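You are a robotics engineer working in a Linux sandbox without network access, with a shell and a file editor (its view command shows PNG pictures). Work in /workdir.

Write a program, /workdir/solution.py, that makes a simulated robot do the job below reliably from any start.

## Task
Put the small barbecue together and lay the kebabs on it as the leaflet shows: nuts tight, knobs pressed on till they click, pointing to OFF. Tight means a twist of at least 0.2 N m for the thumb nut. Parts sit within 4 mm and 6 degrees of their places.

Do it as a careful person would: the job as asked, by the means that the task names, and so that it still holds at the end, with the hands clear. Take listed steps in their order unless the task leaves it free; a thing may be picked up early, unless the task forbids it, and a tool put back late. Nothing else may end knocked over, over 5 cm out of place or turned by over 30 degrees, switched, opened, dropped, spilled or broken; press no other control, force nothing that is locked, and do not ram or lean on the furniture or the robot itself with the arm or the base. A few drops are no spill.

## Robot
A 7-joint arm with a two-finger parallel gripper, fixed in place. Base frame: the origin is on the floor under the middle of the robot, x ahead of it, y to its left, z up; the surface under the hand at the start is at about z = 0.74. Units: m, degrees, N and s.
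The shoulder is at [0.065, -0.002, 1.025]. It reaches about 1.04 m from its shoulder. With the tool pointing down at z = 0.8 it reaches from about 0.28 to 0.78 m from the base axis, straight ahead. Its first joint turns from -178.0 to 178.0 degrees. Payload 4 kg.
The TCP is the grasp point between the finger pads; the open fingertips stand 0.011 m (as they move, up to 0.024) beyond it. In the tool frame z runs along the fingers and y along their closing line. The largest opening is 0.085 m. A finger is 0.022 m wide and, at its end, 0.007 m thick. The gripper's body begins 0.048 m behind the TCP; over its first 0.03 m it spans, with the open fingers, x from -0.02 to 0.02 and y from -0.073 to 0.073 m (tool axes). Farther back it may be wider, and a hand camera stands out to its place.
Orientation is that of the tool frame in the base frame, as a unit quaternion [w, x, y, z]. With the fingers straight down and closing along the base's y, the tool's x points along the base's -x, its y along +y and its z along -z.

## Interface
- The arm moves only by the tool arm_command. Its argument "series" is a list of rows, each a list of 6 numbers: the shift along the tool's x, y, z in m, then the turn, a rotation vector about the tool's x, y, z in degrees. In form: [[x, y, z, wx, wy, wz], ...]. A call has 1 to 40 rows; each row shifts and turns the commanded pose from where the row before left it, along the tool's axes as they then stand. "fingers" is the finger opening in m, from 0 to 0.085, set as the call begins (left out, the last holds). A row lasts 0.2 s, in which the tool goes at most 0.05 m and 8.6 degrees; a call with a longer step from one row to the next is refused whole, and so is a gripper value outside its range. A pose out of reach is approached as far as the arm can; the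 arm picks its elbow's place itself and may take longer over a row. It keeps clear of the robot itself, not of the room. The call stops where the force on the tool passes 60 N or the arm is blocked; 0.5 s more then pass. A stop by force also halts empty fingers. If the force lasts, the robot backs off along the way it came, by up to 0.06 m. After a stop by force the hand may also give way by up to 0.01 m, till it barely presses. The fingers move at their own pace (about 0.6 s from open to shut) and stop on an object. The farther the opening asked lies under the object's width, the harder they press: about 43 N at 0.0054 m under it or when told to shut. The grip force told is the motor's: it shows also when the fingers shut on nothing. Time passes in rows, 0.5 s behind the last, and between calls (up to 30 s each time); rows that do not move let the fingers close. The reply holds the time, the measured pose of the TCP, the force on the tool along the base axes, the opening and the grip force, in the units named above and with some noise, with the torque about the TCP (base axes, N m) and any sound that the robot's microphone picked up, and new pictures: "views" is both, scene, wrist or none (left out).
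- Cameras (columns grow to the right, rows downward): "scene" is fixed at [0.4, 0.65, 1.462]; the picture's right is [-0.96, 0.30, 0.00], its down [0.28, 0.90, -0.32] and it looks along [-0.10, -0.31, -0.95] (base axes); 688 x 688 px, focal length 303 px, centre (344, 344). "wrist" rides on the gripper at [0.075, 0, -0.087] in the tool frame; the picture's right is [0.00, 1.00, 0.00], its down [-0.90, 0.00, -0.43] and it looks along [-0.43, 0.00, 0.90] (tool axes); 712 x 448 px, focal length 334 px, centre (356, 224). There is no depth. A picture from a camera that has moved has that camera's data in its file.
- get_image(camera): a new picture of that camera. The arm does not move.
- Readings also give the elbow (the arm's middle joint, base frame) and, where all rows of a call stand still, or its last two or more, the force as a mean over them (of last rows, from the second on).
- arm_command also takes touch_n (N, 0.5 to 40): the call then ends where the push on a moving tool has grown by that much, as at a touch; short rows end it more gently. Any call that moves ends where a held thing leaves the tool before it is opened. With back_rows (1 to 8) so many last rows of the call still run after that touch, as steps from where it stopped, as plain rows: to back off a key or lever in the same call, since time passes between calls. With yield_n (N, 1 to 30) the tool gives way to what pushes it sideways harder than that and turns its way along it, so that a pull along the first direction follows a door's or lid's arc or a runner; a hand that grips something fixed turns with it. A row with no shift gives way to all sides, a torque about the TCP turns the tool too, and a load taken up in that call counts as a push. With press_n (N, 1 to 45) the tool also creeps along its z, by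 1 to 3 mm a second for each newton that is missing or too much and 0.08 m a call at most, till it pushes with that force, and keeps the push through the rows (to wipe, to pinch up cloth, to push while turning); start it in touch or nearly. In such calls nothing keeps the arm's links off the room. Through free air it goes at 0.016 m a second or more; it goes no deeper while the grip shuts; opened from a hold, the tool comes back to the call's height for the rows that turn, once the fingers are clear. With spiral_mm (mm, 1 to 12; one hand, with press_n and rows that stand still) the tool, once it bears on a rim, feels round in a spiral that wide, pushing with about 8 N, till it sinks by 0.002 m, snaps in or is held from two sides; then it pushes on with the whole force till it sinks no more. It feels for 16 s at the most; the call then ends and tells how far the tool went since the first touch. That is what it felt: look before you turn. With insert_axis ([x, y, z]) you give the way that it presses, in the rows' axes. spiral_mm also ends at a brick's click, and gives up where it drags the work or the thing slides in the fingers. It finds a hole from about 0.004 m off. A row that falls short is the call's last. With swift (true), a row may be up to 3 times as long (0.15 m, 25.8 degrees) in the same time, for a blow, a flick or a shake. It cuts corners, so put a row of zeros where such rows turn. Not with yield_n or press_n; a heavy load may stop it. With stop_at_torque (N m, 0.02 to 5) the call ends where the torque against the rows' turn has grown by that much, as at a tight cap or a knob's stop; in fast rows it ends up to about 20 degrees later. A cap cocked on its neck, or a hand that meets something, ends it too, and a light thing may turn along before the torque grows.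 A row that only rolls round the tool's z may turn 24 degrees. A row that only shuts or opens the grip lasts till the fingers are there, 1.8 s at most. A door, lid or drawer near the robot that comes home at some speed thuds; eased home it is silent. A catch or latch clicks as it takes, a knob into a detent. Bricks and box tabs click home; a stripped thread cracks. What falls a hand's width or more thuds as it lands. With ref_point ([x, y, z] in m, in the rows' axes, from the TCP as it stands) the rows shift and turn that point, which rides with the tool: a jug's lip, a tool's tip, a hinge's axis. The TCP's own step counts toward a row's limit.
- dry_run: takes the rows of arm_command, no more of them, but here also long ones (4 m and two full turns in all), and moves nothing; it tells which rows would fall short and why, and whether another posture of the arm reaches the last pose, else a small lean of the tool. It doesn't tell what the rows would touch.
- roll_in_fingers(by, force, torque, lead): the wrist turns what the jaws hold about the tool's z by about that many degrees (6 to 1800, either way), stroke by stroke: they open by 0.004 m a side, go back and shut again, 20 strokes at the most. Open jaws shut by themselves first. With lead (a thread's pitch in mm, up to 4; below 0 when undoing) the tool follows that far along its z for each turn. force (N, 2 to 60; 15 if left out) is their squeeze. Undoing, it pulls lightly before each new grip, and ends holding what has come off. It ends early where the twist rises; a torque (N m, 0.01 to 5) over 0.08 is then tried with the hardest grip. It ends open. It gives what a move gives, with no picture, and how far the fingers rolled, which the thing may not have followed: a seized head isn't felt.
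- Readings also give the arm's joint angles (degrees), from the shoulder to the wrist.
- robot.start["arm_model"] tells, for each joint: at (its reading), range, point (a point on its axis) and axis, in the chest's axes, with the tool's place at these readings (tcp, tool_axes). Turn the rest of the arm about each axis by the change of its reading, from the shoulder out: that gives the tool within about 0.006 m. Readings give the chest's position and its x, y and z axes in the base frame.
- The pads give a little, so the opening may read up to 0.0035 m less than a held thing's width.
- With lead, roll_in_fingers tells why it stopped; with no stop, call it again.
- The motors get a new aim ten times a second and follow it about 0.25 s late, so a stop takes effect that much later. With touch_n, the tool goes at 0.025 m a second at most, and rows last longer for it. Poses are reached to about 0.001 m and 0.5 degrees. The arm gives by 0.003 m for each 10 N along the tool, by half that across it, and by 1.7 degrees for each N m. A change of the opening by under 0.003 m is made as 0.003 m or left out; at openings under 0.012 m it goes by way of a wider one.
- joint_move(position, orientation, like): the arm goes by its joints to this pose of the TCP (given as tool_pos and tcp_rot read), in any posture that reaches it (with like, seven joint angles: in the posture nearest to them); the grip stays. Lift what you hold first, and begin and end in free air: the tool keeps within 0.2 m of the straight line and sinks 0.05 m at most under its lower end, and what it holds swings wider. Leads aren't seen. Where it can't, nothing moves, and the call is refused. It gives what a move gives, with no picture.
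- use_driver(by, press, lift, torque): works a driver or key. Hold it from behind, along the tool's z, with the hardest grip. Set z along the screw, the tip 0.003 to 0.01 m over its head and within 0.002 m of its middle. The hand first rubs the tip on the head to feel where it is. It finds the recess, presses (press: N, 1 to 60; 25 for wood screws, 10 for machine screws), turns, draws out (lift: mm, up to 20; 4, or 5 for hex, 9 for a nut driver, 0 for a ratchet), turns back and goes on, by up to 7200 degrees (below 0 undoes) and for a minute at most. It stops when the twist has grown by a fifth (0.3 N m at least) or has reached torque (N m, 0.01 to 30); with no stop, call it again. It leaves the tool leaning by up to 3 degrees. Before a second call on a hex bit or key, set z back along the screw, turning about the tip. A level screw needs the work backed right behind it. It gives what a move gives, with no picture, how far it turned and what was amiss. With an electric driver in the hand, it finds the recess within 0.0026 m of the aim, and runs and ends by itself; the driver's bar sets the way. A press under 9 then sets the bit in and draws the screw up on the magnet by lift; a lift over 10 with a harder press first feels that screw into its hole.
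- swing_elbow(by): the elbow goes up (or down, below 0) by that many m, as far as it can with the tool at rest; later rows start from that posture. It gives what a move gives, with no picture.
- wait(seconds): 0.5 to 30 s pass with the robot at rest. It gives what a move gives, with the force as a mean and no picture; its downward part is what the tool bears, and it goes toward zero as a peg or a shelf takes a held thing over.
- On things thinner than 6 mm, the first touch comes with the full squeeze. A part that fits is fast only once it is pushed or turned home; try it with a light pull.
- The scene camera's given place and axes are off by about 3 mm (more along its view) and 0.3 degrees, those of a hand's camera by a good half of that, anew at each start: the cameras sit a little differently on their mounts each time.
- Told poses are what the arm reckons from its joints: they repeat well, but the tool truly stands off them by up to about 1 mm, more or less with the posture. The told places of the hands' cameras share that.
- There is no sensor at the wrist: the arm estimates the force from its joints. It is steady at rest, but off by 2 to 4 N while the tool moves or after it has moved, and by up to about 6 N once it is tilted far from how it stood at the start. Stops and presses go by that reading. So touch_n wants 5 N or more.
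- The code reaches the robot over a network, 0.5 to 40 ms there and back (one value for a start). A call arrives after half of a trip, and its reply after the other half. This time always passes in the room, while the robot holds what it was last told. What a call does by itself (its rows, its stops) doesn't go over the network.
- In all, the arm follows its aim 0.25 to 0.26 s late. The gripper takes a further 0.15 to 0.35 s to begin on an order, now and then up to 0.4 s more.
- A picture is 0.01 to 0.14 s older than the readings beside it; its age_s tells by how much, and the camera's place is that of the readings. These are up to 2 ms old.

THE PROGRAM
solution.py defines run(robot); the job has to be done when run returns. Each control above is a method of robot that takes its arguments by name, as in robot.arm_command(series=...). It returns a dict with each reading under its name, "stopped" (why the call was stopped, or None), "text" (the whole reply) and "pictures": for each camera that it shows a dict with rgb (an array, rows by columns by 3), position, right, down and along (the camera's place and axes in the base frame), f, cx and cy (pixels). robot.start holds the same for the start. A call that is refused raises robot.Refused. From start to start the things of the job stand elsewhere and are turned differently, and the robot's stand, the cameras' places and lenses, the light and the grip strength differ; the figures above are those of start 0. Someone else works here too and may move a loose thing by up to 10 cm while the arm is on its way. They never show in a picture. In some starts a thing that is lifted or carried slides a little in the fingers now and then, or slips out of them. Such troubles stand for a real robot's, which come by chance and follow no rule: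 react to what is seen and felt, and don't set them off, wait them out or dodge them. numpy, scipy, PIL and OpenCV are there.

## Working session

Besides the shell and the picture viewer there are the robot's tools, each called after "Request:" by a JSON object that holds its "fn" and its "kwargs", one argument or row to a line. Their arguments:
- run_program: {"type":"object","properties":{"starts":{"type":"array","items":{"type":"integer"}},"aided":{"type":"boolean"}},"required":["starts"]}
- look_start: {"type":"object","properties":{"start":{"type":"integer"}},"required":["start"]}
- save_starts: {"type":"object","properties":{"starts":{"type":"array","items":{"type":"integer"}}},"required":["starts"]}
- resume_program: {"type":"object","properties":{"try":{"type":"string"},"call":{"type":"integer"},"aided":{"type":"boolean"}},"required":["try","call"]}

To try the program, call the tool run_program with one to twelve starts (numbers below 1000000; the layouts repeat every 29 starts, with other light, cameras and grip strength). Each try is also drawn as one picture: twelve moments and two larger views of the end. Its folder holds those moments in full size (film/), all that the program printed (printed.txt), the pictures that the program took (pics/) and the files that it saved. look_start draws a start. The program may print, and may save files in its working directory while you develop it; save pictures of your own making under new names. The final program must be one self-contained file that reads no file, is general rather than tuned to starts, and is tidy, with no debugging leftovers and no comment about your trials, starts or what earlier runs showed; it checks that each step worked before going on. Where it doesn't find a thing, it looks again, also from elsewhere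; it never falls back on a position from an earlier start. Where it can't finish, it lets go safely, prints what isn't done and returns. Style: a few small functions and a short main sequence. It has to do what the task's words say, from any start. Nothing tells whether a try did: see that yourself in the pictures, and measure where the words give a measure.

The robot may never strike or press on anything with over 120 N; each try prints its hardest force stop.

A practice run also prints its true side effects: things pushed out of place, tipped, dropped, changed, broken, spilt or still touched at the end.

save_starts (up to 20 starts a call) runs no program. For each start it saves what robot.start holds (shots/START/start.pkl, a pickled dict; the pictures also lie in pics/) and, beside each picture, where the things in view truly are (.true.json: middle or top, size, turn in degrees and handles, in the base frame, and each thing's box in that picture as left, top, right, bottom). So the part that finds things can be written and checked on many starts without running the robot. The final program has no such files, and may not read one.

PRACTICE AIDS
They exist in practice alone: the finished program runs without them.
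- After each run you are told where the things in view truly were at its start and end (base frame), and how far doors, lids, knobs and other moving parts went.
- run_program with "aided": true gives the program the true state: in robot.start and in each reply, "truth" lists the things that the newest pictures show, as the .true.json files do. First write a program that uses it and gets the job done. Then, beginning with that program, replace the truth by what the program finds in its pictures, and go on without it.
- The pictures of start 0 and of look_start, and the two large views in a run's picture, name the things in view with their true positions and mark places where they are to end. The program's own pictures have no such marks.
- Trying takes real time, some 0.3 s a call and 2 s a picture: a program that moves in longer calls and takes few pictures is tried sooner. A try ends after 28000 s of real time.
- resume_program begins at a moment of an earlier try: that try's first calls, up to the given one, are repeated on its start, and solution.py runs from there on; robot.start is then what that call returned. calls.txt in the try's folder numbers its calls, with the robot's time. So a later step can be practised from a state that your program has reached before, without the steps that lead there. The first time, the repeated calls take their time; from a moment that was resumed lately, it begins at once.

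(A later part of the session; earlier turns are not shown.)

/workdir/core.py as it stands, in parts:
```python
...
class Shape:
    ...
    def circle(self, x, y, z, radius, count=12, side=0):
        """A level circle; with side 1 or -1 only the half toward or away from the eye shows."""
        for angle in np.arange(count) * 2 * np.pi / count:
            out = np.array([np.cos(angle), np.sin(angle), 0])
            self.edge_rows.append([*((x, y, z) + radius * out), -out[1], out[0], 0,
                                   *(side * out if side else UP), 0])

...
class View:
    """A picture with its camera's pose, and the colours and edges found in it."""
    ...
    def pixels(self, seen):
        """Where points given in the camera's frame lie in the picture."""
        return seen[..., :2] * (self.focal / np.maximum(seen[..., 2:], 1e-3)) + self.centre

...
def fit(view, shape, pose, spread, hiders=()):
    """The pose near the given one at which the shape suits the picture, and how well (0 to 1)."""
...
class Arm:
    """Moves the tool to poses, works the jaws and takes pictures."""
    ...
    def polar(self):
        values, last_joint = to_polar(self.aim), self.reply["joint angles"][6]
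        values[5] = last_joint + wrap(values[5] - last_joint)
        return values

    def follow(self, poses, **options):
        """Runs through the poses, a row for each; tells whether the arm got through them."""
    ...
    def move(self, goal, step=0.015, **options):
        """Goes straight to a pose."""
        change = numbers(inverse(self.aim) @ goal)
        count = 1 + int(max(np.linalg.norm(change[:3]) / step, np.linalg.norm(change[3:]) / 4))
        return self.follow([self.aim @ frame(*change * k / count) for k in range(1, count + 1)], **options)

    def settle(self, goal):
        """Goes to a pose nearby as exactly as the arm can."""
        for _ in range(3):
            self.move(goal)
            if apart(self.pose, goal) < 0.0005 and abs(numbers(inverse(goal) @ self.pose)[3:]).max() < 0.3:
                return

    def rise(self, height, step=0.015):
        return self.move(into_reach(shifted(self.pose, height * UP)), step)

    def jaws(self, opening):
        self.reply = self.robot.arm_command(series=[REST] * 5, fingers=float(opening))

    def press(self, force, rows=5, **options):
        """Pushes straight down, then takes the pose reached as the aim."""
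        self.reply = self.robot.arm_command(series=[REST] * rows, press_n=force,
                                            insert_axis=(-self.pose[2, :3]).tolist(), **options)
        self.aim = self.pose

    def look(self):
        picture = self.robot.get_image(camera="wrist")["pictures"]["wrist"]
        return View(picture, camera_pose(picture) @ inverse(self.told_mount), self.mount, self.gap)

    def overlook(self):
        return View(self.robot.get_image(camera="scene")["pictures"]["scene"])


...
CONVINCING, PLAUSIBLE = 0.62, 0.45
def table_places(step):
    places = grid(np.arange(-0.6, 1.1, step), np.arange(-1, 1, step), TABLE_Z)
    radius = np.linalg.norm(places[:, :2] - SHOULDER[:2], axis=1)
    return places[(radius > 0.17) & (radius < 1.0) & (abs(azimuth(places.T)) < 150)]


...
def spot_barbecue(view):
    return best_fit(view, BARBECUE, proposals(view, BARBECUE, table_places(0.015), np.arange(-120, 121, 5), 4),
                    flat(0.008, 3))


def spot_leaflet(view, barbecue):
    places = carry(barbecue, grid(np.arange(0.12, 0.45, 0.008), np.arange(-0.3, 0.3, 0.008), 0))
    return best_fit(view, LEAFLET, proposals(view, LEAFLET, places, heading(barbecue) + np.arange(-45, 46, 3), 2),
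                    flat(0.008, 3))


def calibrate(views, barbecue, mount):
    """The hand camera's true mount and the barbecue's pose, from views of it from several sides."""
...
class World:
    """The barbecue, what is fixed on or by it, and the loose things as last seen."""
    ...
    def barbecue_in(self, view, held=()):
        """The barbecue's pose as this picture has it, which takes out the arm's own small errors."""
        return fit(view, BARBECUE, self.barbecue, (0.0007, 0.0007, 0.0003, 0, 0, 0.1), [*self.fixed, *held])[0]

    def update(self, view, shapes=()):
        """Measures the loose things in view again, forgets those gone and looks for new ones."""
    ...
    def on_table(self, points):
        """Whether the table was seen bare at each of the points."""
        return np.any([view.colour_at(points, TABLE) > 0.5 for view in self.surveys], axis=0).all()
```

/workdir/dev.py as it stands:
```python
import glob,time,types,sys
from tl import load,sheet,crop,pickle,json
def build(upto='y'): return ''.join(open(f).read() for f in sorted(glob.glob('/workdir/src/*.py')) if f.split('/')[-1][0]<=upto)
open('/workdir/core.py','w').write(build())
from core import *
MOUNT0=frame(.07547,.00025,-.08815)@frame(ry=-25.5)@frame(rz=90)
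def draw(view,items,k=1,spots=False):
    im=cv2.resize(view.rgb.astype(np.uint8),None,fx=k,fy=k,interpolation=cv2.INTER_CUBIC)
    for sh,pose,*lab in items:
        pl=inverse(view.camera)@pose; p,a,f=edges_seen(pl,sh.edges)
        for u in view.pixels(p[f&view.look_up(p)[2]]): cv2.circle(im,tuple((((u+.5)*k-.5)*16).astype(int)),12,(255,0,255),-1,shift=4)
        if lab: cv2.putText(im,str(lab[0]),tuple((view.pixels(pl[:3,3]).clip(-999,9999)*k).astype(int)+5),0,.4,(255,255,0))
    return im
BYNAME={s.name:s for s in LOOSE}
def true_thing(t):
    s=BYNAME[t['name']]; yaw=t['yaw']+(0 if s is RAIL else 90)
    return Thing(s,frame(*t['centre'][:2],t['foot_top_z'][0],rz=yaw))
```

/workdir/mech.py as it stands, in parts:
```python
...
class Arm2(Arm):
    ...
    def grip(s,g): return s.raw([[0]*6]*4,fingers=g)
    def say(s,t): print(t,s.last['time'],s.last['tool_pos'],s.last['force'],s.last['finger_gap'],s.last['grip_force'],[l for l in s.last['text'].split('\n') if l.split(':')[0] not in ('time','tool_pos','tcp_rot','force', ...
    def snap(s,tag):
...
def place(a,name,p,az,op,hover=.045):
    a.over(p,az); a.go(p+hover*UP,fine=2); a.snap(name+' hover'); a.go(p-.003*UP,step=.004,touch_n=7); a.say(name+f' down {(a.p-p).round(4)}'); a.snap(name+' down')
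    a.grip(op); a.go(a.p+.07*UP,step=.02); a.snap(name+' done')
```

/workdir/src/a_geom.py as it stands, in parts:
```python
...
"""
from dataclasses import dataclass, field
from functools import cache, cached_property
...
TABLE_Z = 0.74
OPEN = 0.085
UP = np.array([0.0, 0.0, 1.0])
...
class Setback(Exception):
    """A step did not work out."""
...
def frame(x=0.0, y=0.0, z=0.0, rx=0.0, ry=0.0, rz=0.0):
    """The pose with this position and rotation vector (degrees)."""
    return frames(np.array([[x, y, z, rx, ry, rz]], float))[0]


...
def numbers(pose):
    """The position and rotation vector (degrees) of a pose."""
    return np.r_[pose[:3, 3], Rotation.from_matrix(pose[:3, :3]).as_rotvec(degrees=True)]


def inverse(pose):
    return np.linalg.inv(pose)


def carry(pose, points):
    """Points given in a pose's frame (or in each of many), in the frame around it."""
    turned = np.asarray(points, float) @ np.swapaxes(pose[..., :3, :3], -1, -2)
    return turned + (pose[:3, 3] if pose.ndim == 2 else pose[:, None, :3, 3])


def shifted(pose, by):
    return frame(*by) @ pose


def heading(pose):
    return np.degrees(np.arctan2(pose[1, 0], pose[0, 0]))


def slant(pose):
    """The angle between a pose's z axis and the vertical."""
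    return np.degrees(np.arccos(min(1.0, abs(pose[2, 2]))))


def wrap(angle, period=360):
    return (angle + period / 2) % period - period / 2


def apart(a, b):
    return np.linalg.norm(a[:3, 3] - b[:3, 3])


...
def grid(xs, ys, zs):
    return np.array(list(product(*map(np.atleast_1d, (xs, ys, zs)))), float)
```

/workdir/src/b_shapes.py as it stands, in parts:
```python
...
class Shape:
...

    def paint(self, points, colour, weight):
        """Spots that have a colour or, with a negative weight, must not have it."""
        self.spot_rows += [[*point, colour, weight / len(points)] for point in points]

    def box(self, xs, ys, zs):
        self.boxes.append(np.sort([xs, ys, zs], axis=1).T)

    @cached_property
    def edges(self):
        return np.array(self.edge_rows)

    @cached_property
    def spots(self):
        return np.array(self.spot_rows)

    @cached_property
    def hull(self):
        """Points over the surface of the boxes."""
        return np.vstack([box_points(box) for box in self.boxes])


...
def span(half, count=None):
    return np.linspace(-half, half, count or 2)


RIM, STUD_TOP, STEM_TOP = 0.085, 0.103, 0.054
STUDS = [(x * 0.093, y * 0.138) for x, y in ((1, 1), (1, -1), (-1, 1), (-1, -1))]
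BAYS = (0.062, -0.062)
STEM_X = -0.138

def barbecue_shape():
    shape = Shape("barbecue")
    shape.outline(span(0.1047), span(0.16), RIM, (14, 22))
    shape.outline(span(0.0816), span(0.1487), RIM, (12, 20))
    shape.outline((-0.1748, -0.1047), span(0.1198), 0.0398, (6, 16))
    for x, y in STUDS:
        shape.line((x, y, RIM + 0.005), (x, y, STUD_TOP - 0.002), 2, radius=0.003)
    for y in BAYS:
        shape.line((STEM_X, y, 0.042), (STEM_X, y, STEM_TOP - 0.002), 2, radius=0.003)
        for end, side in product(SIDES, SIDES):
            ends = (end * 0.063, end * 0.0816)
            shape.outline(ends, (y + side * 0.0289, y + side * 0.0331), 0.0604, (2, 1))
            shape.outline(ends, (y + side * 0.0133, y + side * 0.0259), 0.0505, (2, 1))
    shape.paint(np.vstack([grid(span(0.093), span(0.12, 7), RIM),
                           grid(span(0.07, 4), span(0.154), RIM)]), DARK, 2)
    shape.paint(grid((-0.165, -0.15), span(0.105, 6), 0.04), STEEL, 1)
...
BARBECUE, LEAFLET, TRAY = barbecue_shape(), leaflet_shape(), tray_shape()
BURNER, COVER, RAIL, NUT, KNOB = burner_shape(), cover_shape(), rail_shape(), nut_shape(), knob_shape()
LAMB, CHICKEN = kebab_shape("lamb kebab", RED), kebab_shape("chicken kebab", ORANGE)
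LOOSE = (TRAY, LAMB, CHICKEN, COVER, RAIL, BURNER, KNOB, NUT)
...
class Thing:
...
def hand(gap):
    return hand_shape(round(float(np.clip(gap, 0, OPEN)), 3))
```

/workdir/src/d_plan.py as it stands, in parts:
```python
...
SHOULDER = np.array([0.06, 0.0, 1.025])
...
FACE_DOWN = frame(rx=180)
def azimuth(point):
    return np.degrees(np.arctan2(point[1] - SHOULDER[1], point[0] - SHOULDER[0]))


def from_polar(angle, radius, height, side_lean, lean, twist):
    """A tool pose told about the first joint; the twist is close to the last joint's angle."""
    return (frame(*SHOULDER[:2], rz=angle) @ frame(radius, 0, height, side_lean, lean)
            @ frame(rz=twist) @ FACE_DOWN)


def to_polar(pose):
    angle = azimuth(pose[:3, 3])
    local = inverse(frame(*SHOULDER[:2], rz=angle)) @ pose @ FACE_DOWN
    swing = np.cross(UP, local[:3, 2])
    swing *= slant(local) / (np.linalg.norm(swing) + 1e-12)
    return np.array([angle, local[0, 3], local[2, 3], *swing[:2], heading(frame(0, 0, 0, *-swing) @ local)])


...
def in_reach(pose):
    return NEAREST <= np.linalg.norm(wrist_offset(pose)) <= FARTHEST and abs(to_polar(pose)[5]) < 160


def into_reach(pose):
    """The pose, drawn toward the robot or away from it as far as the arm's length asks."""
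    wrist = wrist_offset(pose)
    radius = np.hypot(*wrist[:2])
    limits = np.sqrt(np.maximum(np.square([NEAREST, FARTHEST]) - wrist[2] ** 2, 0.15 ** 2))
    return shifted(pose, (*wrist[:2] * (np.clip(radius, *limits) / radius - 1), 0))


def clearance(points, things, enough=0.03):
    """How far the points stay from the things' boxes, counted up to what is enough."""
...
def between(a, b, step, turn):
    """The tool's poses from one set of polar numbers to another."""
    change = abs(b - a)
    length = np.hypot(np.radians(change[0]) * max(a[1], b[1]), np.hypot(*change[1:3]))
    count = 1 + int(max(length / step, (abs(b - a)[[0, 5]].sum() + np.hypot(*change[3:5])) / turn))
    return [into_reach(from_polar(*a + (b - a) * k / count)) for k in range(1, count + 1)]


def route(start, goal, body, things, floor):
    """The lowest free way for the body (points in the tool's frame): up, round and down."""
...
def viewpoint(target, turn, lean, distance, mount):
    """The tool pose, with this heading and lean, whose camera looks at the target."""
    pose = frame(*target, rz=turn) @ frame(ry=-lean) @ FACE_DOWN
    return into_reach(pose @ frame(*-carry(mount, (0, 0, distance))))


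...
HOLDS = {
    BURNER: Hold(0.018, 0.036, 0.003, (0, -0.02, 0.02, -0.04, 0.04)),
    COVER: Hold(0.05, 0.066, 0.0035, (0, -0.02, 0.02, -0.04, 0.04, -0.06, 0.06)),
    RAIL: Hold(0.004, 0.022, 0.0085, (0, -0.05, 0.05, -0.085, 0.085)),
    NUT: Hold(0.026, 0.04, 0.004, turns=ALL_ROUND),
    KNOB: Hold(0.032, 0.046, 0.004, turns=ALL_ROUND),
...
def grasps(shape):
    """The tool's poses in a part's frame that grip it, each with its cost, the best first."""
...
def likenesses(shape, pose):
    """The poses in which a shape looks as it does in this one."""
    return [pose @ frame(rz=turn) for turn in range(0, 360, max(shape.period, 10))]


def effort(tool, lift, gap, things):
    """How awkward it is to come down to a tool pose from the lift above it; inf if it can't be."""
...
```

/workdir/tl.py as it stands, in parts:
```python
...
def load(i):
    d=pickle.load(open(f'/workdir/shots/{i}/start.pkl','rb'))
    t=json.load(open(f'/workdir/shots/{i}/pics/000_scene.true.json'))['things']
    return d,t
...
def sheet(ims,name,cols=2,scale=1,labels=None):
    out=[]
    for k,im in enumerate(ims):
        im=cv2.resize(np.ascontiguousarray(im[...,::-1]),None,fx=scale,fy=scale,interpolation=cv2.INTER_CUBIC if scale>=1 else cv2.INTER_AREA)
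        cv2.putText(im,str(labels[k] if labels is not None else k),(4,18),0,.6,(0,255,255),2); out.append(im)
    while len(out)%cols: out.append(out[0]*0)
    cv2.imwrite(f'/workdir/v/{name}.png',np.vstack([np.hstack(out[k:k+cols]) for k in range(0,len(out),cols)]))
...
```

```bash
cd /workdir && python3 - <<'E'
s=open('src/b_shapes.py').read()
s=s.replace('''    @cached_property
    def hull(self):''','''    @cached_property
    def alone(self):
        """The same shape where anything may lie behind it."""
        return replace(self, spot_rows=[spot for spot in self.spot_rows if spot[4] > 0])

    @cached_property
    def hull(self):''')
open('src/b_shapes.py','w').write(s)
s=open('src/a_geom.py').read()
s=s.replace('import dataclass, field','import dataclass, field, replace')
open('src/a_geom.py','w').write(s)
E
cat > src/g_job.py <<'E'
# ---------------------------------------------------------------- the job

@dataclass(eq=False)
class Step:
    shape: Shape
    where: str
    seat: np.ndarray                    # in the barbecue's frame
    hover: float                        # how far over the seat the part is lined up


NUT_TRAVEL, THREAD_PITCH_MM, NUT_TORQUE = 0.006, 1.0, 0.3
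STEPS = [
    *(Step(BURNER, where, frame(0, y, 0.026), 0.067) for where, y in BAYS.items()),
    *(Step(COVER, where, frame(0, y, 0.0505), 0.043) for where, y in BAYS.items()),
    *(Step(RAIL, where, frame(x, 0, RIM, rz=90), 0.026) for where, x in RAILS.items()),
    *(Step(NUT, f"{row} {side}", frame(x, y, 0.095), 0.014)
      for (row, x), (side, y) in product(RAILS.items(), STUDS.items())),
    *(Step(KNOB, where, frame(STEM_X, y, 0.0425), 0.018) for where, y in BAYS.items()),
    Step(LAMB, "outer left", frame(-0.034, 0.075, 0.092), 0.02),
    Step(LAMB, "inner left", frame(-0.034, 0.025, 0.092), 0.02),
    Step(CHICKEN, "inner right", frame(-0.034, -0.025, 0.092), 0.02),
    Step(CHICKEN, "outer right", frame(-0.034, -0.075, 0.092), 0.02),
]
SAFE_HEIGHT, CLOSE_LIFT, DETOUR = 1.07, 0.045, 30


class Fitter:
    """Finds the parts, takes them and fits them."""

    def __init__(self, robot):
        self.arm, self.world = Arm(robot), World()
        self.held = None                # the thing in the jaws, with its pose in the tool's frame

    # ---- getting about and looking round

    def travel(self, goal, floor=0.0):
        body = hand(self.arm.gap).hull
        if self.held:
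            body = np.vstack([body, carry(self.held.pose, self.held.shape.hull)])
        if not self.arm.follow(route(self.arm.polar, to_polar(goal), body, self.world.things(), floor)):
            raise Setback(self.arm.reply["stopped"])

    def look_from(self, pose):
        self.travel(into_reach(pose), SAFE_HEIGHT)
        return self.arm.look()

    def lookouts(self, places):
        """Views from high over places (x, y, lean) in the barbecue's frame."""
        for x, y, lean in places:
            pose = self.world.barbecue @ frame(x, y, SAFE_HEIGHT - TABLE_Z, ry=-lean) @ FACE_DOWN
            yield self.look_from(pose)

    def find_barbecue(self):
        found, start = spot_barbecue(self.arm.overlook()), self.arm.polar[0]
        for turn in (0, 40, 80, -40, -80):
            if not found:
                view = self.look_from(from_polar(start + turn, 0.45, SAFE_HEIGHT, 0, -25, 0))
                found = spot_barbecue(view) or spot_barbecue(self.arm.overlook())
        if not found:
            raise Setback("no barbecue in sight")
        return found.pose

    def get_bearings(self):
        """Finds the barbecue, the leaflet and the parts, and the camera's true place on the hand."""
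        world, arm = self.world, self.arm
        world.barbecue = self.find_barbecue()
        views = list(self.lookouts([(-0.12, 0.38, 5), (-0.12, 0.38, 35), (-0.12, -0.38, 35), (-0.12, -0.38, 5),
                                    (-0.12, 0, 5), (-0.05, 0, 32)]))
        leaflets = (spot_leaflet(view, world.barbecue) for view in reversed(views))
        leaflet = next(filter(None, leaflets), None) or spot_leaflet(arm.overlook(), world.barbecue)
        if not leaflet:
            raise Setback("no leaflet in sight")
        world.fixed = [Thing(BARBECUE, world.barbecue), leaflet]
        middle = carry(world.barbecue, (-0.03, 0, 0.06))
        for turn, distance in ((-100, 0.27), (0, 0.22), (100, 0.27)):
            self.travel(viewpoint(middle, azimuth(middle) + turn, 12, distance, arm.mount))
            views.append(arm.look())
        arm.mount, world.barbecue = calibrate(views, world.barbecue, arm.mount)
        world.fixed[0].pose = world.barbecue
        world.surveys = [View(view.picture, view.tool, arm.mount, view.gap) for view in views]
        for view in world.surveys:
            world.update(view, LOOSE)

    def find(self, step):
        """The part for a step that is easiest to take, with its grasp; looks round if none is known."""
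        views = self.lookouts([(x, y, lean) for x, lean in ((-0.1, 25), (0.08, 25), (-0.2, 8))
                               for y in (0, 0.25, 0.5, -0.25, -0.5)])
        while True:
            choices = [(*self.best_grasp(thing, step), thing) for thing in self.world.loose
                       if thing.shape is step.shape]
            cost, grasp, thing = min(choices, key=lambda choice: choice[0], default=(np.inf, None, None))
            if cost < np.inf:
                return thing, grasp
            view = next(views, None)
            if view is None:
                raise Setback("none found that the hand can take")
            self.world.update(view, LOOSE)

    # ---- choosing how to hold

    def best_seat(self, step, grasp, but=None):
        """The effort of fitting a part held so, and the seat's pose that goes with it."""
        things, opening = self.world.things(but), HOLDS[step.shape].opening
        return min(((effort(self.world.barbecue @ seat @ grasp, step.hover, opening, things), seat)
                    for seat in likenesses(step.shape, step.seat)), key=lambda choice: choice[0])

    def best_grasp(self, thing, step):
        """The cheapest grasp; one that needs setting the part down again costs a DETOUR."""
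        best, things = (np.inf, None), [*self.world.things(but=thing), thing]
        for cost, grasp in grasps(thing.shape):
            if cost < best[0]:
                cost += effort(thing.pose @ grasp, CLOSE_LIFT, HOLDS[thing.shape].opening, things)
            if cost < best[0]:
                cost += min(self.best_seat(step, grasp, but=thing)[0], DETOUR)
            if cost < best[0]:
                best = cost, grasp
        return best

    # ---- taking and letting go

    def pick(self, step):
        arm, hold = self.arm, HOLDS[step.shape]
        thing, grasp = self.find(step)
        self.travel(into_reach(shifted(thing.pose @ grasp, 0.14 * UP)))
        self.world.update(arm.look(), [step.shape])
        thing, grasp = self.find(step)
        arm.jaws(hold.opening)
        self.travel(shifted(thing.pose @ grasp, CLOSE_LIFT * UP))
        expected = thing.pose
        self.world.update(arm.look())
        if thing not in self.world.loose or apart(thing.pose, expected) > 0.008:
            raise Setback("it is no longer where it was")
        arm.settle(shifted(thing.pose @ grasp, 0.03 * UP))
        if not arm.move(thing.pose @ grasp, 0.005, touch_n=10):
            raise Setback("the fingers met something on their way down")
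        self.grip(step.shape)
        if not self.holds(step.shape) or arm.gap > hold.width + 0.003:
            raise Setback("the jaws did not get it")
        self.world.loose.remove(thing)
        self.held = Thing(step.shape, inverse(arm.pose) @ thing.pose)
        self.held.pose = inverse(grasp)
        arm.rise(0.02, 0.005)
        self.inspect()

    def grip(self, shape):
        """Shuts the jaws; a kebab gets the lightest squeeze that carries it."""
        if shape not in (LAMB, CHICKEN):
            return self.arm.jaws(0)
        for opening in (0.015, 0.0138, 0.0126):
            self.arm.jaws(HOLDS[shape].width + 0.006)
            self.arm.jaws(opening)
            if self.arm.reply["grip_force"] > 11.5:
                return

    def holds(self, shape):
        return self.arm.reply["grip_force"] > 4 and self.arm.gap > HOLDS[shape].width - 0.003

    def inspect(self):
        """Takes a picture and measures how the held part sits in the jaws now."""
        held = self.held
        if not self.holds(held.shape):
            raise Setback("it slipped out of the jaws")
        view, spin = self.arm.look(), {NUT: 0, KNOB: 10}.get(held.shape, 0.2)
        grasp = inverse(held.pose)
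        steady, slid = (fit(view, held.shape.alone, view.tool @ held.pose, spread)
                        for spread in ((0.002, 0.0005, 0.0007, 0.5, 0.7, spin),
                                       (0.006, 0.002, 0.005, 3, 8, 2 * spin)))
        pose, quality = slid if slid[1] > steady[1] + 0.05 else steady
        if quality > PLAUSIBLE:
            held.pose = inverse(view.tool) @ pose
        return view

    def release(self, shape):
        """Opens the jaws and takes the hand up and away."""
        self.held = None
        self.arm.jaws(HOLDS[shape].opening)
        self.arm.rise(0.08)
        self.arm.jaws(OPEN)

    def set_down(self, step):
        """Lays the held part on a free spot from which it can be taken straight to its seat."""
        shape, grasp, things = self.held.shape, inverse(self.held.pose), self.world.things()
        now = self.arm.pose @ self.held.pose
        poses = [frame(*place, rz=turn) for place in table_places(0.03) for turn in range(0, 360, 20)
                 if 0.3 < np.linalg.norm(place[:2] - SHOULDER[:2]) < 0.65]
        poses.sort(key=lambda pose: apart(pose, now) + abs(wrap(heading(pose) - heading(now))) / 900)
        footprint = grid(*(span(half + 0.02, 4) for half in shape.hull.max(axis=0)[:2]), 0)
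        for pose in poses:
            if (clearance(carry(pose, shape.hull), things) >= 0.03 and self.world.on_table(carry(pose, footprint))
                    and effort(pose @ grasp, CLOSE_LIFT, HOLDS[shape].opening, things) < 3
                    and self.best_grasp(Thing(shape, pose), step)[0] < 5):
                self.travel(shifted(pose @ grasp, 0.03 * UP))
                self.inspect()
                self.arm.move(shifted(pose, 0.015 * UP) @ inverse(self.held.pose))
                self.lower(0.015)
                self.release(shape)
                self.world.loose.append(Thing(shape, pose))
                return
        raise Setback("no free spot to set it down")

    # ---- fitting

    def line_up(self, step, seat):
        """Brings the held part exactly over its seat; gives the seat's pose as seen from there."""
        arm, held = self.arm, self.held
        self.travel(into_reach(shifted(self.world.barbecue @ seat, (step.hover + 0.03) * UP) @ inverse(held.pose)))
        for _ in range(5):
            view = self.inspect()
            part = view.tool @ held.pose
            target = self.world.barbecue_in(view, [Thing(held.shape, part)]) @ seat
            hover = shifted(target, step.hover * UP)
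            error = numbers(inverse(hover) @ part)
            if (abs(error) < (0.0006, 0.0006, 0.003, 1.5, 1.5, 1.5 if held.shape in (NUT, KNOB) else 0.25)).all():
                break
            if self.best_seat(step, inverse(held.pose))[0] == np.inf:
                raise Setback("it has slid too far in the jaws")
            arm.move(hover @ inverse(part) @ arm.aim)
        return target

    def lower(self, depth):
        self.arm.move(shifted(self.arm.aim, -(depth + 0.001) * UP), 0.004, touch_n=8)

    def height_over(self, target):
        return (self.arm.pose @ self.held.pose)[2, 3] - target[2, 3]

    def insert(self, target):
        """Lowers the held part into its seat, and feels for the way in if it catches."""
        self.lower(self.height_over(target))
        if self.height_over(target) > 0.004 and self.held.shape in (RAIL, NUT, KNOB):
            self.arm.press(8, spiral_mm=3)
        if self.height_over(target) > 0.004 or not self.holds(self.held.shape):
            raise Setback("it does not go into its seat")

    def click_on(self):
        for force in (12, 18, 24):
            self.arm.press(force, 8)
            if "snap" in self.arm.reply["text"]:
                return
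        raise Setback("the knob does not click")

    def screw_down(self, target):
        """Runs the nut down its stud until it is tight."""
        arm = self.arm
        self.held = None
        arm.jaws(HOLDS[NUT].opening)
        for lean in range(0, 20, 2):
            pose = frame(*carry(target, (0, 0, 0.01)), rz=azimuth(target[:3, 3])) @ frame(ry=-lean) @ FACE_DOWN
            pose = pose @ frame(z=-0.018)
            if in_reach(pose):
                break
        start, goal = arm.polar, to_polar(pose)
        arm.follow(between(start, goal, 0.01, 6))
        arm.settle(pose)
        for _ in range(8):
            arm.reply = arm.robot.roll_in_fingers(by=1800, force=15, torque=NUT_TORQUE, lead=THREAD_PITCH_MM)
            arm.aim = arm.pose
            if "rose to the torque" in arm.reply["text"]:
                return
        raise Setback("the nut does not get tight")

    def confirm(self, step, seat):
        """Checks in a picture that the part sits in its seat."""
        view = self.arm.look()
        target = self.world.barbecue_in(view) @ seat
        spin = {NUT: 0, KNOB: 8}.get(step.shape, 1)
        pose, quality = fit(view, step.shape.alone, target, (0.002, 0.002, 0.0015, 1, 1, spin), self.world.fixed)
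        error = abs(numbers(inverse(target) @ pose))
        if quality < PLAUSIBLE:
            raise Setback("it is not seen in its seat")
        if np.linalg.norm(error[:3]) > 0.0035 or error[3:].max() > 4:
            self.world.loose.append(Thing(step.shape, pose))
            raise Setback("it sits askew")
        self.world.fixed.append(Thing(step.shape, self.world.barbecue @ seat))

    def attempt(self, step):
        if not self.held:
            self.pick(step)
        cost, seat = self.best_seat(step, inverse(self.held.pose))
        if cost == np.inf:
            self.set_down(step)
            return self.attempt(step)
        target = self.line_up(step, seat)
        self.insert(target)
        if step.shape is KNOB:
            self.click_on()
        if step.shape is NUT:
            self.screw_down(target)
            seat = shifted(seat, -NUT_TRAVEL * UP)
        self.release(step.shape)
        self.confirm(step, seat)

    def recover(self, step):
        """Gets the hand free after a setback, and sees what has become of the part."""
        if self.held and self.holds(step.shape):
            self.arm.rise(0.03)
        else:
            self.release(step.shape)
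            self.world.update(self.arm.look(), [step.shape])

    def do(self, step):
        for _ in range(8):
            try:
                return self.attempt(step)
            except Setback as setback:
                print(f"{step.shape.name}, {step.where}: {setback}")
                self.recover(step)
        raise Setback(f"the {step.where} {step.shape.name} could not be fitted")

    def withdraw(self):
        self.arm.rise(max(0.0, SAFE_HEIGHT - self.arm.pose[2, 3]))


def run(robot):
    fitter, open_steps = Fitter(robot), list(STEPS)
    try:
        fitter.get_bearings()
        while open_steps:
            fitter.do(open_steps[0])
            open_steps.pop(0)
    except Setback as setback:
        print(f"Stopped: {setback}. Not done:", ", ".join(f"{s.where} {s.shape.name}" for s in open_steps))
    fitter.withdraw()
E
python3 - <<'E'
s=open('/workdir/src/b_shapes.py').read()
s=s.replace('''STUDS = [(x * 0.093, y * 0.138) for x, y in ((1, 1), (1, -1), (-1, 1), (-1, -1))]
BAYS = (0.062, -0.062)
''','''RAILS = {"back": 0.093, "front": -0.093}
STUDS = {"left": 0.138, "right": -0.138}
BAYS = {"left": 0.062, "right": -0.062}
''').replace('for x, y in STUDS:','for x, y in product(RAILS.values(), STUDS.values()):').replace('for y in BAYS:','for y in BAYS.values():')
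open('/workdir/src/b_shapes.py','w').write(s)
s=open('/workdir/src/d_plan.py').read()
s=s.replace('max(shape.period, 10)','max(shape.period, 30)')
open('/workdir/src/d_plan.py','w').write(s)
E
cat > t3.py <<'E'
from dev import *
B=pickle.load(open('B.pkl','rb'))
ids=[int(a) for a in sys.argv[1:]] or range(29)
for i in ids:
    d,t=load(i); t0=time.time()
    f=Fitter(types.SimpleNamespace(start=d)); w=f.world; w.barbecue=B[i][0]; w.fixed=[Thing(BARBECUE,B[i][0])]
    if i not in (4,24,26): w.fixed.append(Thing(LEAFLET,B[i][1]))
    w.loose=[true_thing(x) for x in t if x['name'] in BYNAME]
    K=[x.pose for x in w.loose if x.shape in (LAMB,CHICKEN)]
    if len(K)==4: p=K[0].copy(); p[:3,3]=np.mean([k[:3,3] for k in K],0)-.004*UP; w.loose.append(Thing(TRAY,p))
    o=[]
    for st in STEPS:
        c=[(*f.best_grasp(x,st),x) for x in w.loose if x.shape is st.shape]
        if c:
            cost,g,x=min(c,key=lambda c:c[0]); w.loose.remove(x)
            if cost>3: o.append(f"{st.shape.name[:5]} r{np.hypot(*(x.pose[:2,3]-SHOULDER[:2])):.2f} c{cost:.1f}"+(f" x{g[0,3]:.2f} l{slant(g):.0f}"+('R' if abs(g[2,1])>.05 else '') if g is not None else ''))
        w.fixed.append(Thing(st.shape,w.barbecue@st.seat))
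    print(i,round(time.time()-t0,1),' | '.join(o))
E
python3 t3.py
```

```text
0 4.9 burne r0.54 c10.3 x-0.00 l8R | flame r0.76 c3.5 x-0.04 l6 | skewe r0.63 c3.8 x-0.00 l0 | skewe r0.58 c3.8 x0.00 l0 | gas k r0.43 c3.7 x0.00 l0 | gas k r0.54 c3.7 x0.00 l0 | lamb  r0.62 c3.1 x-0.09 l0 | chick r0.73 c3.2 x-0.09 l0
1 5.1 flame r0.65 c4.0 x-0.04 l6 | skewe r0.58 c3.9 x0.00 l0 | skewe r0.65 c3.9 x0.00 l0 | gas k r0.49 c3.7 x0.00 l6 | gas k r0.30 c31.8 x-0.00 l0 | lamb  r0.59 c3.0 x-0.09 l0 | chick r0.64 c3.1 x-0.09 l0
2 5.3 flame r0.68 c3.2 x-0.00 l0 | skewe r0.57 c3.9 x0.00 l0 | skewe r0.62 c3.9 x0.00 l0 | gas k r0.28 c3.4 x0.00 l0 | lamb  r0.57 c3.3 x-0.09 l0 | chick r0.61 c3.0 x-0.09 l0 | chick r0.70 c3.4 x-0.09 l0
3 6.1 skewe r0.69 c3.8 x-0.00 l0 | skewe r0.80 c8.1 x-0.01 l30 | gas k r0.36 c3.5 x0.00 l0 | gas k r0.31 c31.5 x-0.00 l0 | chick r0.63 c3.0 x-0.09 l0
4 4.0 flame r0.57 c3.3 x-0.04 l0 | skewe r0.71 c3.9 x0.00 l0 | skewe r0.64 c3.9 x0.00 l0 | gas k r0.34 c32.5 x0.00 l0 | lamb  r0.66 c3.2 x-0.09 l0 | chick r0.74 c3.1 x-0.09 l0
5 7.3 skewe r0.74 c5.3 x-0.00 l12 | skewe r0.84 c8.0 x-0.01 l30 | thumb r0.37 c3.4 x-0.00 l6 | thumb r0.59 c3.7 x0.00 l6 | gas k r0.36 c3.6 x0.00 l0 | lamb  r0.58 c3.1 x-0.09 l0 | chick r0.67 c3.2 x-0.09 l0
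6 5.9 flame r0.58 c6.2 x0.04 l24 | skewe r0.61 c3.6 x-0.00 l0 | skewe r0.53 c3.7 x-0.00 l0 | thumb r0.23 c4.2 x-0.00 l6 | gas k r0.44 c4.1 x-0.00 l6 | gas k r0.31 c8.5 x-0.00 l0 | lamb  r0.66 c3.2 x-0.09 l0 | chick r0.70 c3.1 x-0.09 l0 | chick r0.78 c4.0 x-0.09 l6
7 6.7 flame r0.81 c4.1 x-0.00 l24 | flame r0.77 c4.1 x0.02 l18 | skewe r0.66 c3.9 x0.00 l0 | skewe r0.79 c7.1 x0.01 l24 | thumb r0.73 c3.2 x-0.00 l6 | thumb r0.43 c3.3 x-0.00 l0 | gas k r0.39 c4.8 x-0.00 l6 | gas k r0.36 c32.4 x-0.00 l6 | lamb  r0.65 c3.1 x-0.09 l0 | chick r0.70 c3.1 x-0.09 l0
8 6.3 skewe r0.61 c3.8 x-0.00 l0 | skewe r0.57 c6.3 x-0.05 l6 | gas k r0.29 c3.2 x0.00 l0 | gas k r0.39 c5.6 x-0.00 l6 | lamb  r0.64 c3.2 x-0.09 l0 | chick r0.68 c3.0 x-0.09 l0 | chick r0.76 c4.0 x-0.09 l6
9 5.5 skewe r0.58 c3.8 x0.00 l0 | skewe r0.67 c3.9 x0.00 l0 | gas k r0.37 c3.6 x-0.00 l6 | gas k r0.32 cinf | lamb  r0.56 c3.4 x-0.09 l0 | chick r0.60 c3.1 x-0.09 l0 | chick r0.70 c3.5 x-0.09 l0
10 6.1 skewe r0.68 c3.9 x-0.00 l0 | skewe r0.76 c5.3 x0.00 l12 | thumb r0.58 c3.8 x-0.00 l6 | gas k r0.37 c3.0 x0.00 l0 | chick r0.63 c3.1 x-0.09 l0
11 8.3 flame r0.67 c3.9 x-0.04 l0 | skewe r0.61 c3.6 x0.00 l0 | skewe r0.66 c3.7 x-0.00 l0 | thumb r0.69 c3.1 x-0.00 l0 | thumb r0.35 cinf | gas k r0.49 c3.7 x-0.00 l6 | gas k r0.72 cinf | lamb  r0.78 c5.2 x-0.09 l18 | chick r0.73 c3.1 x-0.09 l0 | chick r0.82 c14.5 x-0.10 l25R
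12 5.9 flame r0.81 c4.0 x0.00 l24 | skewe r0.68 c3.8 x0.00 l0 | skewe r0.79 cinf | thumb r0.73 c3.1 x0.00 l6 | thumb r0.47 cinf | gas k r0.37 c3.6 x0.00 l0 | gas k r0.60 c5.7 x0.00 l0 | lamb  r0.54 c3.0 x-0.09 l0 | chick r0.62 c3.2 x-0.09 l0
13 6.1 flame r0.57 c4.6 x0.04 l12 | skewe r0.66 c3.7 x0.00 l0 | skewe r0.68 c3.7 x-0.00 l0 | gas k r0.73 c5.6 x-0.00 l12 | lamb  r0.62 c3.1 x-0.09 l0 | chick r0.72 c3.4 x-0.09 l0
14 7.2 skewe r0.66 c3.8 x0.00 l0 | skewe r0.52 c3.7 x-0.00 l0 | thumb r0.39 cinf | gas k r0.50 c3.7 x0.00 l0 | lamb  r0.68 c3.2 x-0.09 l0 | chick r0.72 c3.0 x-0.09 l0 | chick r0.80 c5.2 x-0.09 l18
15 6.0 flame r0.59 cinf | skewe r0.66 c3.9 x0.00 l0 | skewe r0.75 c4.4 x-0.00 l6 | thumb r0.81 c4.1 x0.00 l18 | gas k r0.41 c3.2 x0.00 l0 | gas k r0.33 c4.2 x0.00 l0 | lamb  r0.59 c3.0 x-0.09 l0 | chick r0.68 c3.1 x-0.09 l0
16 4.5 flame r0.54 c3.8 x0.04 l0 | skewe r0.59 c4.0 x0.00 l0 | skewe r0.67 c4.3 x0.00 l0 | gas k r0.22 c32.7 x-0.00 l6 | gas k r0.25 c32.7 x0.00 l6 | lamb  r0.49 c3.1 x-0.09 l0 | chick r0.59 c3.3 x-0.09 l0
17 6.6 flame r0.59 c5.6 x0.06 l0 | skewe r0.67 c3.8 x0.00 l0 | skewe r0.57 c3.8 x0.00 l0 | thumb r0.66 c3.4 x0.00 l6 | gas k r0.45 c3.6 x0.00 l0 | gas k r0.39 c32.3 x-0.00 l0 | lamb  r0.62 c3.2 x-0.09 l0 | chick r0.73 c3.3 x-0.09 l0
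18 6.6 flame r0.72 c13.5 x-0.06 l8R | skewe r0.70 c3.9 x0.00 l0 | skewe r0.60 c3.9 x0.00 l0 | gas k r0.66 c4.3 x-0.00 l0 | gas k r0.35 c6.8 x0.00 l0 | chick r0.72 c3.0 x-0.09 l0
19 5.4 burne r0.68 c5.2 x0.04 l6 | skewe r0.70 c3.9 x0.00 l0 | skewe r0.70 c3.9 x0.00 l0 | gas k r0.47 c3.8 x0.00 l6 | lamb  r0.60 c3.1 x-0.09 l0 | chick r0.70 c3.3 x-0.09 l0
20 4.7 skewe r0.57 c3.7 x-0.00 l0 | skewe r0.54 c3.6 x0.00 l0 | gas k r0.27 c3.4 x0.00 l0 | gas k r0.33 c4.0 x0.00 l0 | lamb  r0.64 c3.1 x-0.09 l0 | chick r0.73 c3.2 x-0.09 l0
21 6.6 skewe r0.71 c4.0 x0.00 l0 | skewe r0.76 c6.2 x0.00 l18 | gas k r0.39 c3.4 x0.00 l0 | gas k r0.33 c32.2 x-0.00 l0 | lamb  r0.60 c3.1 x-0.09 l0 | chick r0.67 c3.2 x-0.09 l0
22 4.5 skewe r0.58 c3.9 x0.00 l0 | skewe r0.62 c3.9 x0.00 l0 | gas k r0.65 c6.1 x-0.00 l6 | gas k r0.65 c33.0 x0.00 l6 | chick r0.65 c3.1 x-0.09 l0
23 6.9 flame r0.67 c5.2 x0.06 l6 | skewe r0.63 c3.9 x0.00 l0 | skewe r0.72 c4.5 x0.00 l6 | gas k r0.36 c3.8 x0.00 l0 | gas k r0.48 c4.4 x0.00 l6 | lamb  r0.65 c3.5 x-0.09 l0 | chick r0.69 c3.1 x-0.09 l0 | chick r0.78 c5.2 x-0.09 l18
24 6.1 skewe r0.65 c3.8 x0.00 l0 | skewe r0.67 c4.0 x0.00 l0 | thumb r0.62 c3.7 x0.00 l6 | gas k r0.35 cinf | lamb  r0.69 c3.2 x-0.09 l0 | chick r0.79 c3.8 x-0.09 l6
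25 5.3 burne r0.81 c13.0 x0.01 l25R | flame r0.69 c5.2 x-0.04 l6 | skewe r0.71 c3.9 x0.00 l0 | skewe r0.74 c5.3 x-0.00 l12 | gas k r0.67 c33.4 x0.00 l6 | lamb  r0.61 c3.0 x-0.09 l0 | chick r0.67 c3.1 x-0.09 l0
26 11.0 burne r0.66 c11.1 x0.00 l8R | flame r0.90 c19.8 x-0.03 l49R | flame r0.69 cinf | skewe r0.86 c10.1 x-0.06 l30 | skewe r0.90 cinf | thumb r0.55 c3.6 x0.00 l12 | thumb r0.49 cinf | thumb r0.45 cinf | gas k r0.49 c3.5 x0.00 l6 | chick r0.71 c3.2 x-0.09 l0
27 6.3 flame r0.67 c4.8 x0.04 l6 | skewe r0.70 c3.8 x0.00 l0 | skewe r0.67 c3.9 x0.00 l0 | thumb r0.73 cinf | gas k r0.41 c4.1 x0.00 l0 | gas k r0.36 c32.1 x0.00 l0 | lamb  r0.62 c3.2 x-0.09 l0 | chick r0.74 c3.2 x-0.09 l0
28 5.9 flame r0.69 c5.2 x0.06 l6 | skewe r0.62 c3.8 x0.00 l0 | skewe r0.74 c4.5 x-0.00 l6 | gas k r0.37 c33.3 x0.00 l6 | lamb  r0.70 c3.0 x-0.09 l0 | chick r0.79 c3.1 x-0.09 l0
```

```bash
cd /workdir && cat > t4.py <<'E'
from dev import *
B=pickle.load(open('B.pkl','rb'))
out=[]; ids=[int(a) for a in sys.argv[1:]]
for i in ids:
    d,t=load(i); b=B[i][0]; T=[Thing(BARBECUE,b)]+[true_thing(x) for x in t if x['name'] in BYNAME]
    if i not in (4,24,26): T.append(Thing(LEAFLET,B[i][1]))
    K=[x.pose for x in T if x.shape in (LAMB,CHICKEN)]
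    if len(K)==4: p=K[0].copy(); p[:3,3]=np.mean([k[:3,3] for k in K],0)-.004*UP; T.append(Thing(TRAY,p))
    im=np.full((460,900,3),255,np.uint8); px=lambda P:(np.array([450,260])-carry(inverse(b),P)[...,[1,0]]*700).astype(np.int32)
    for x in T:
        for box in x.shape.boxes: cv2.polylines(im,[cv2.convexHull(px(carry(x.pose,grid(*box.T))))],True,{NUT:(200,150,0),KNOB:(255,0,0),BURNER:(200,150,0)}.get(x.shape,(0,0,0)),1)
    for r in (.25,.72,.8,.9): cv2.circle(im,tuple(map(int,px(SHOULDER))),int(r*700),(0,160,255),1)
    out.append(im)
sheet(out,'a',2,1,ids)
E
python3 t4.py 9 11 12 14 15 24 26 27
```

```text
(no output)
```

View /workdir/v/a.png

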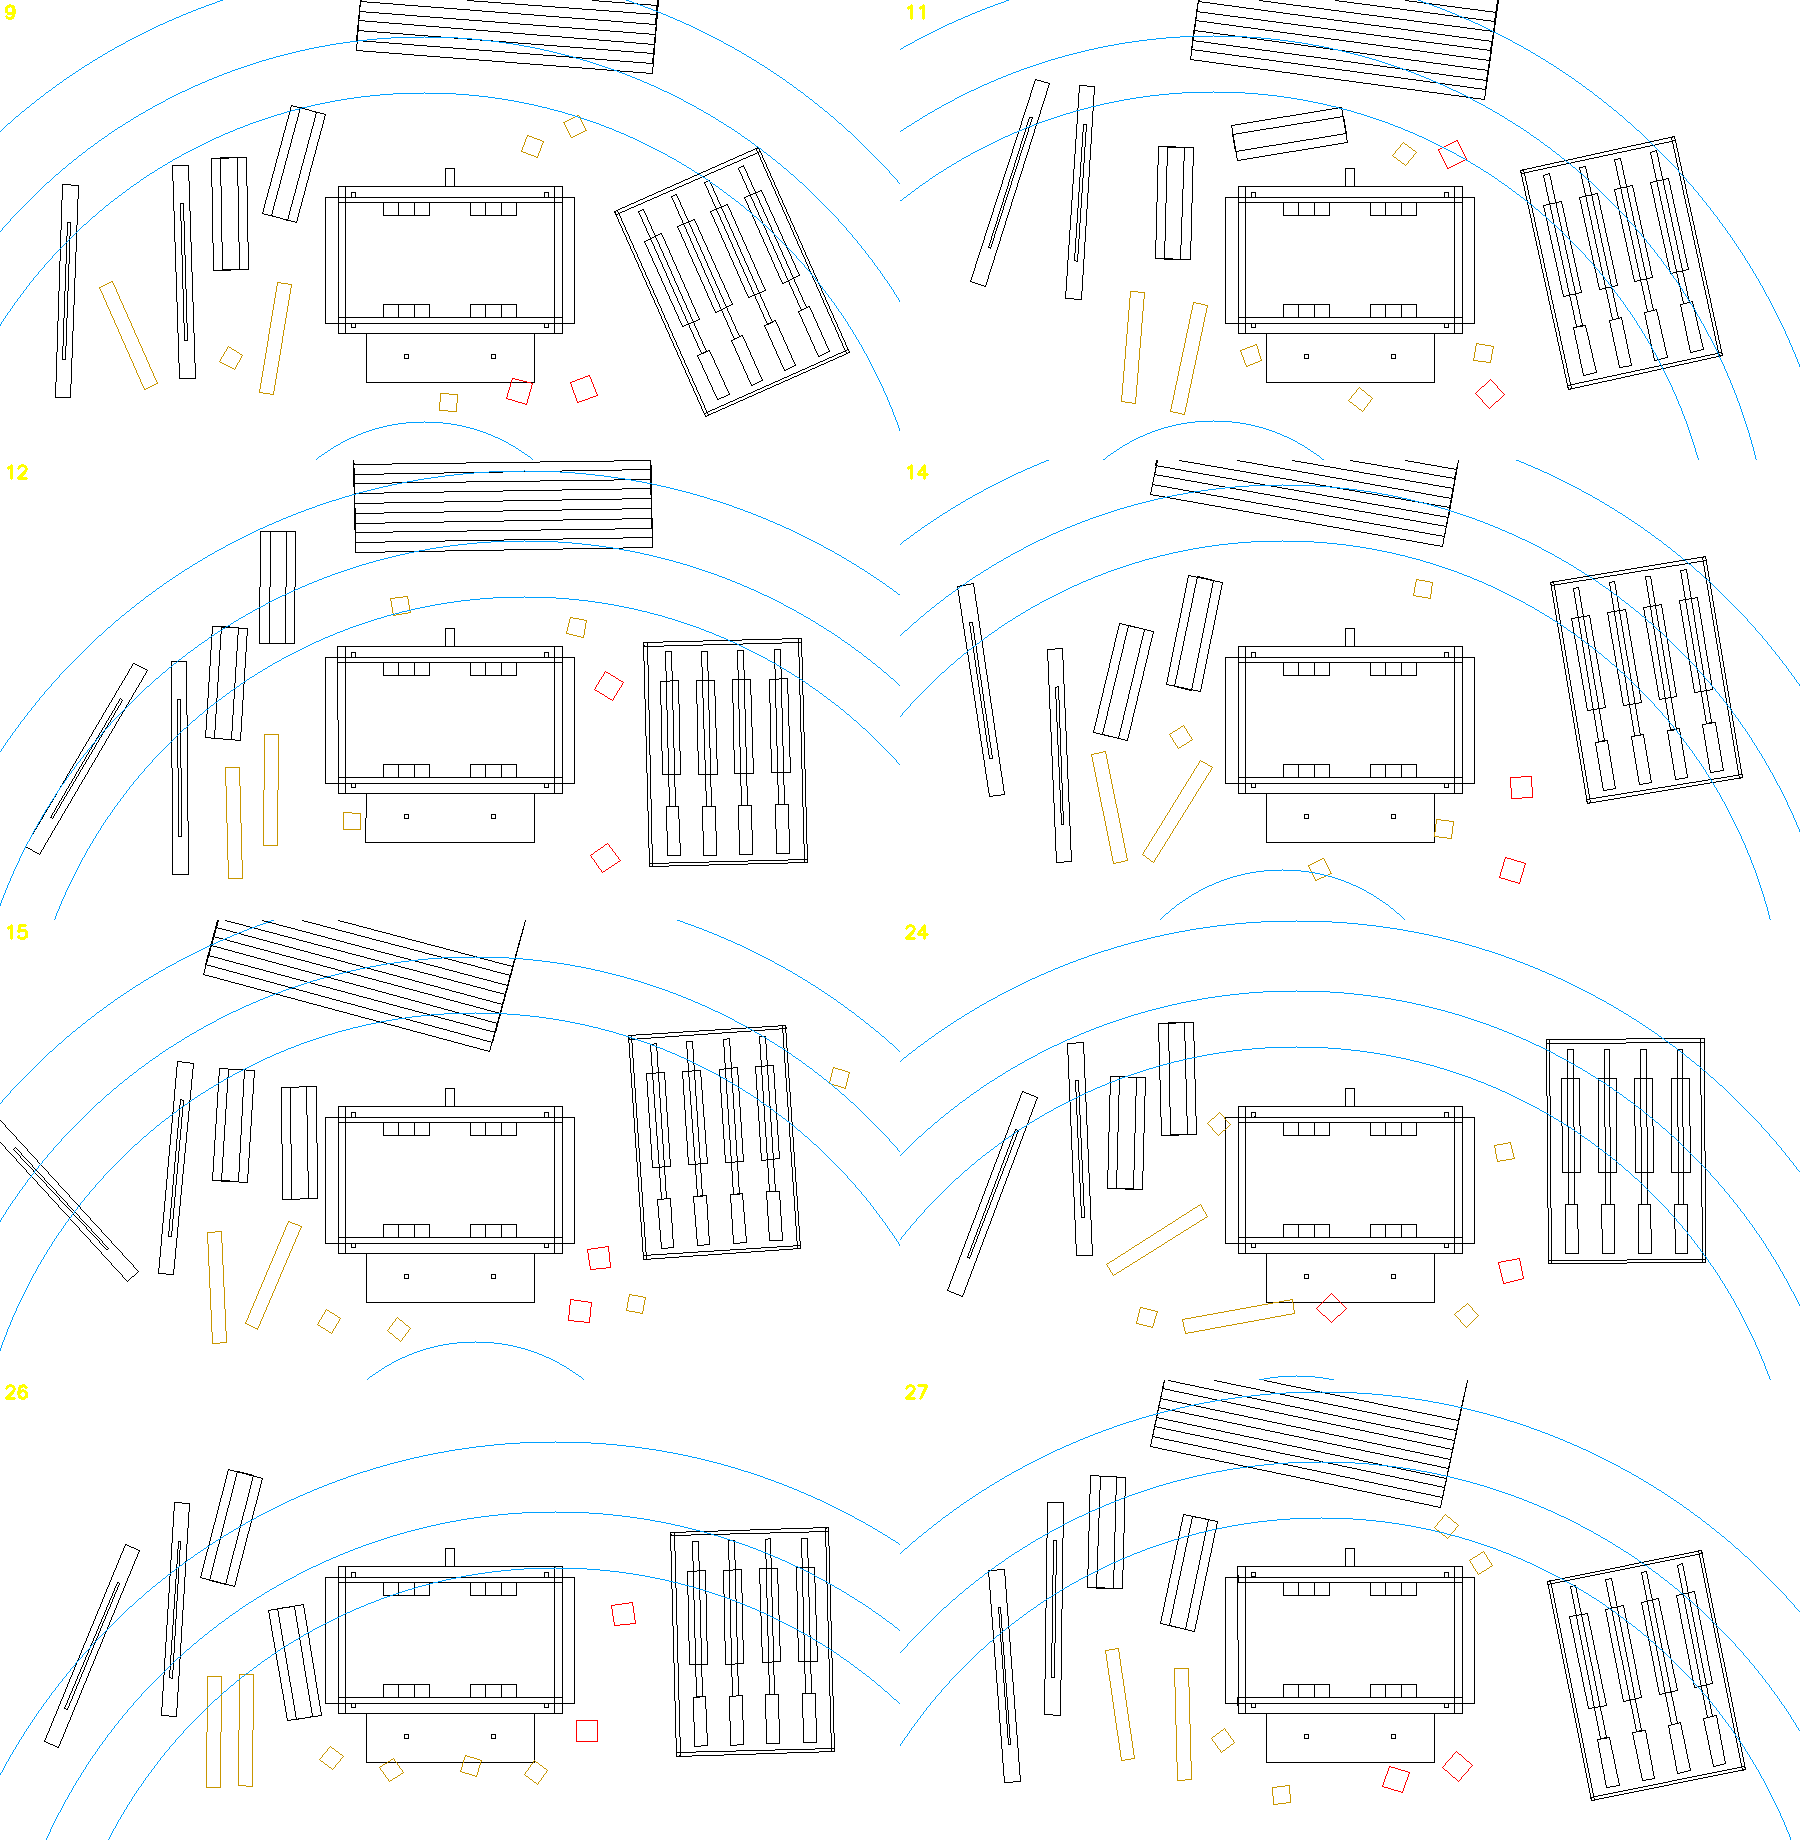

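```bash
cd /workdir && cat > /tmp/a.py <<'E'
import sys; sys.path.insert(0,'/workdir')
from dev import *
B=pickle.load(open('B.pkl','rb')); out=[]
from collections import Counter
print(Counter((x['name'],tuple(x['size'])) for i in range(29) for x in load(i)[1]))
for i in (9,14,24,26):
    d,t=load(i); v=View(d['pictures']['scene']); b=B[i][0]; k=3
    im=draw(v,[(BARBECUE,b)]+[(x.shape,x.pose) for x in (true_thing(x) for x in t if x['name'] in BYNAME)],k)
    u=(v.pixels(carry(inverse(v.camera)@b,[-.03,0,.03]))*k).astype(int); out.append(cv2.getRectSubPix(im,(900,700),tuple(map(float,u))))
sheet(out,'a',2,1,(9,14,24,26))
E
python3 /tmp/a.py
```

```text
Counter({('thumb nut', (0.026, 0.026, 0.016)): 112, ('burner tube', (0.02, 0.159, 0.02)): 58, ('flame cover', (0.05, 0.159, 0.027)): 58, ('skewer rail', (0.304, 0.022, 0.03)): 58, ('lamb kebab', (0.026, 0.292, 0.024)): 58, ('chicken kebab', (0.026, 0.292, 0.024)): 58, ('gas knob', (0.032, 0.032, 0.021)): 58})
```

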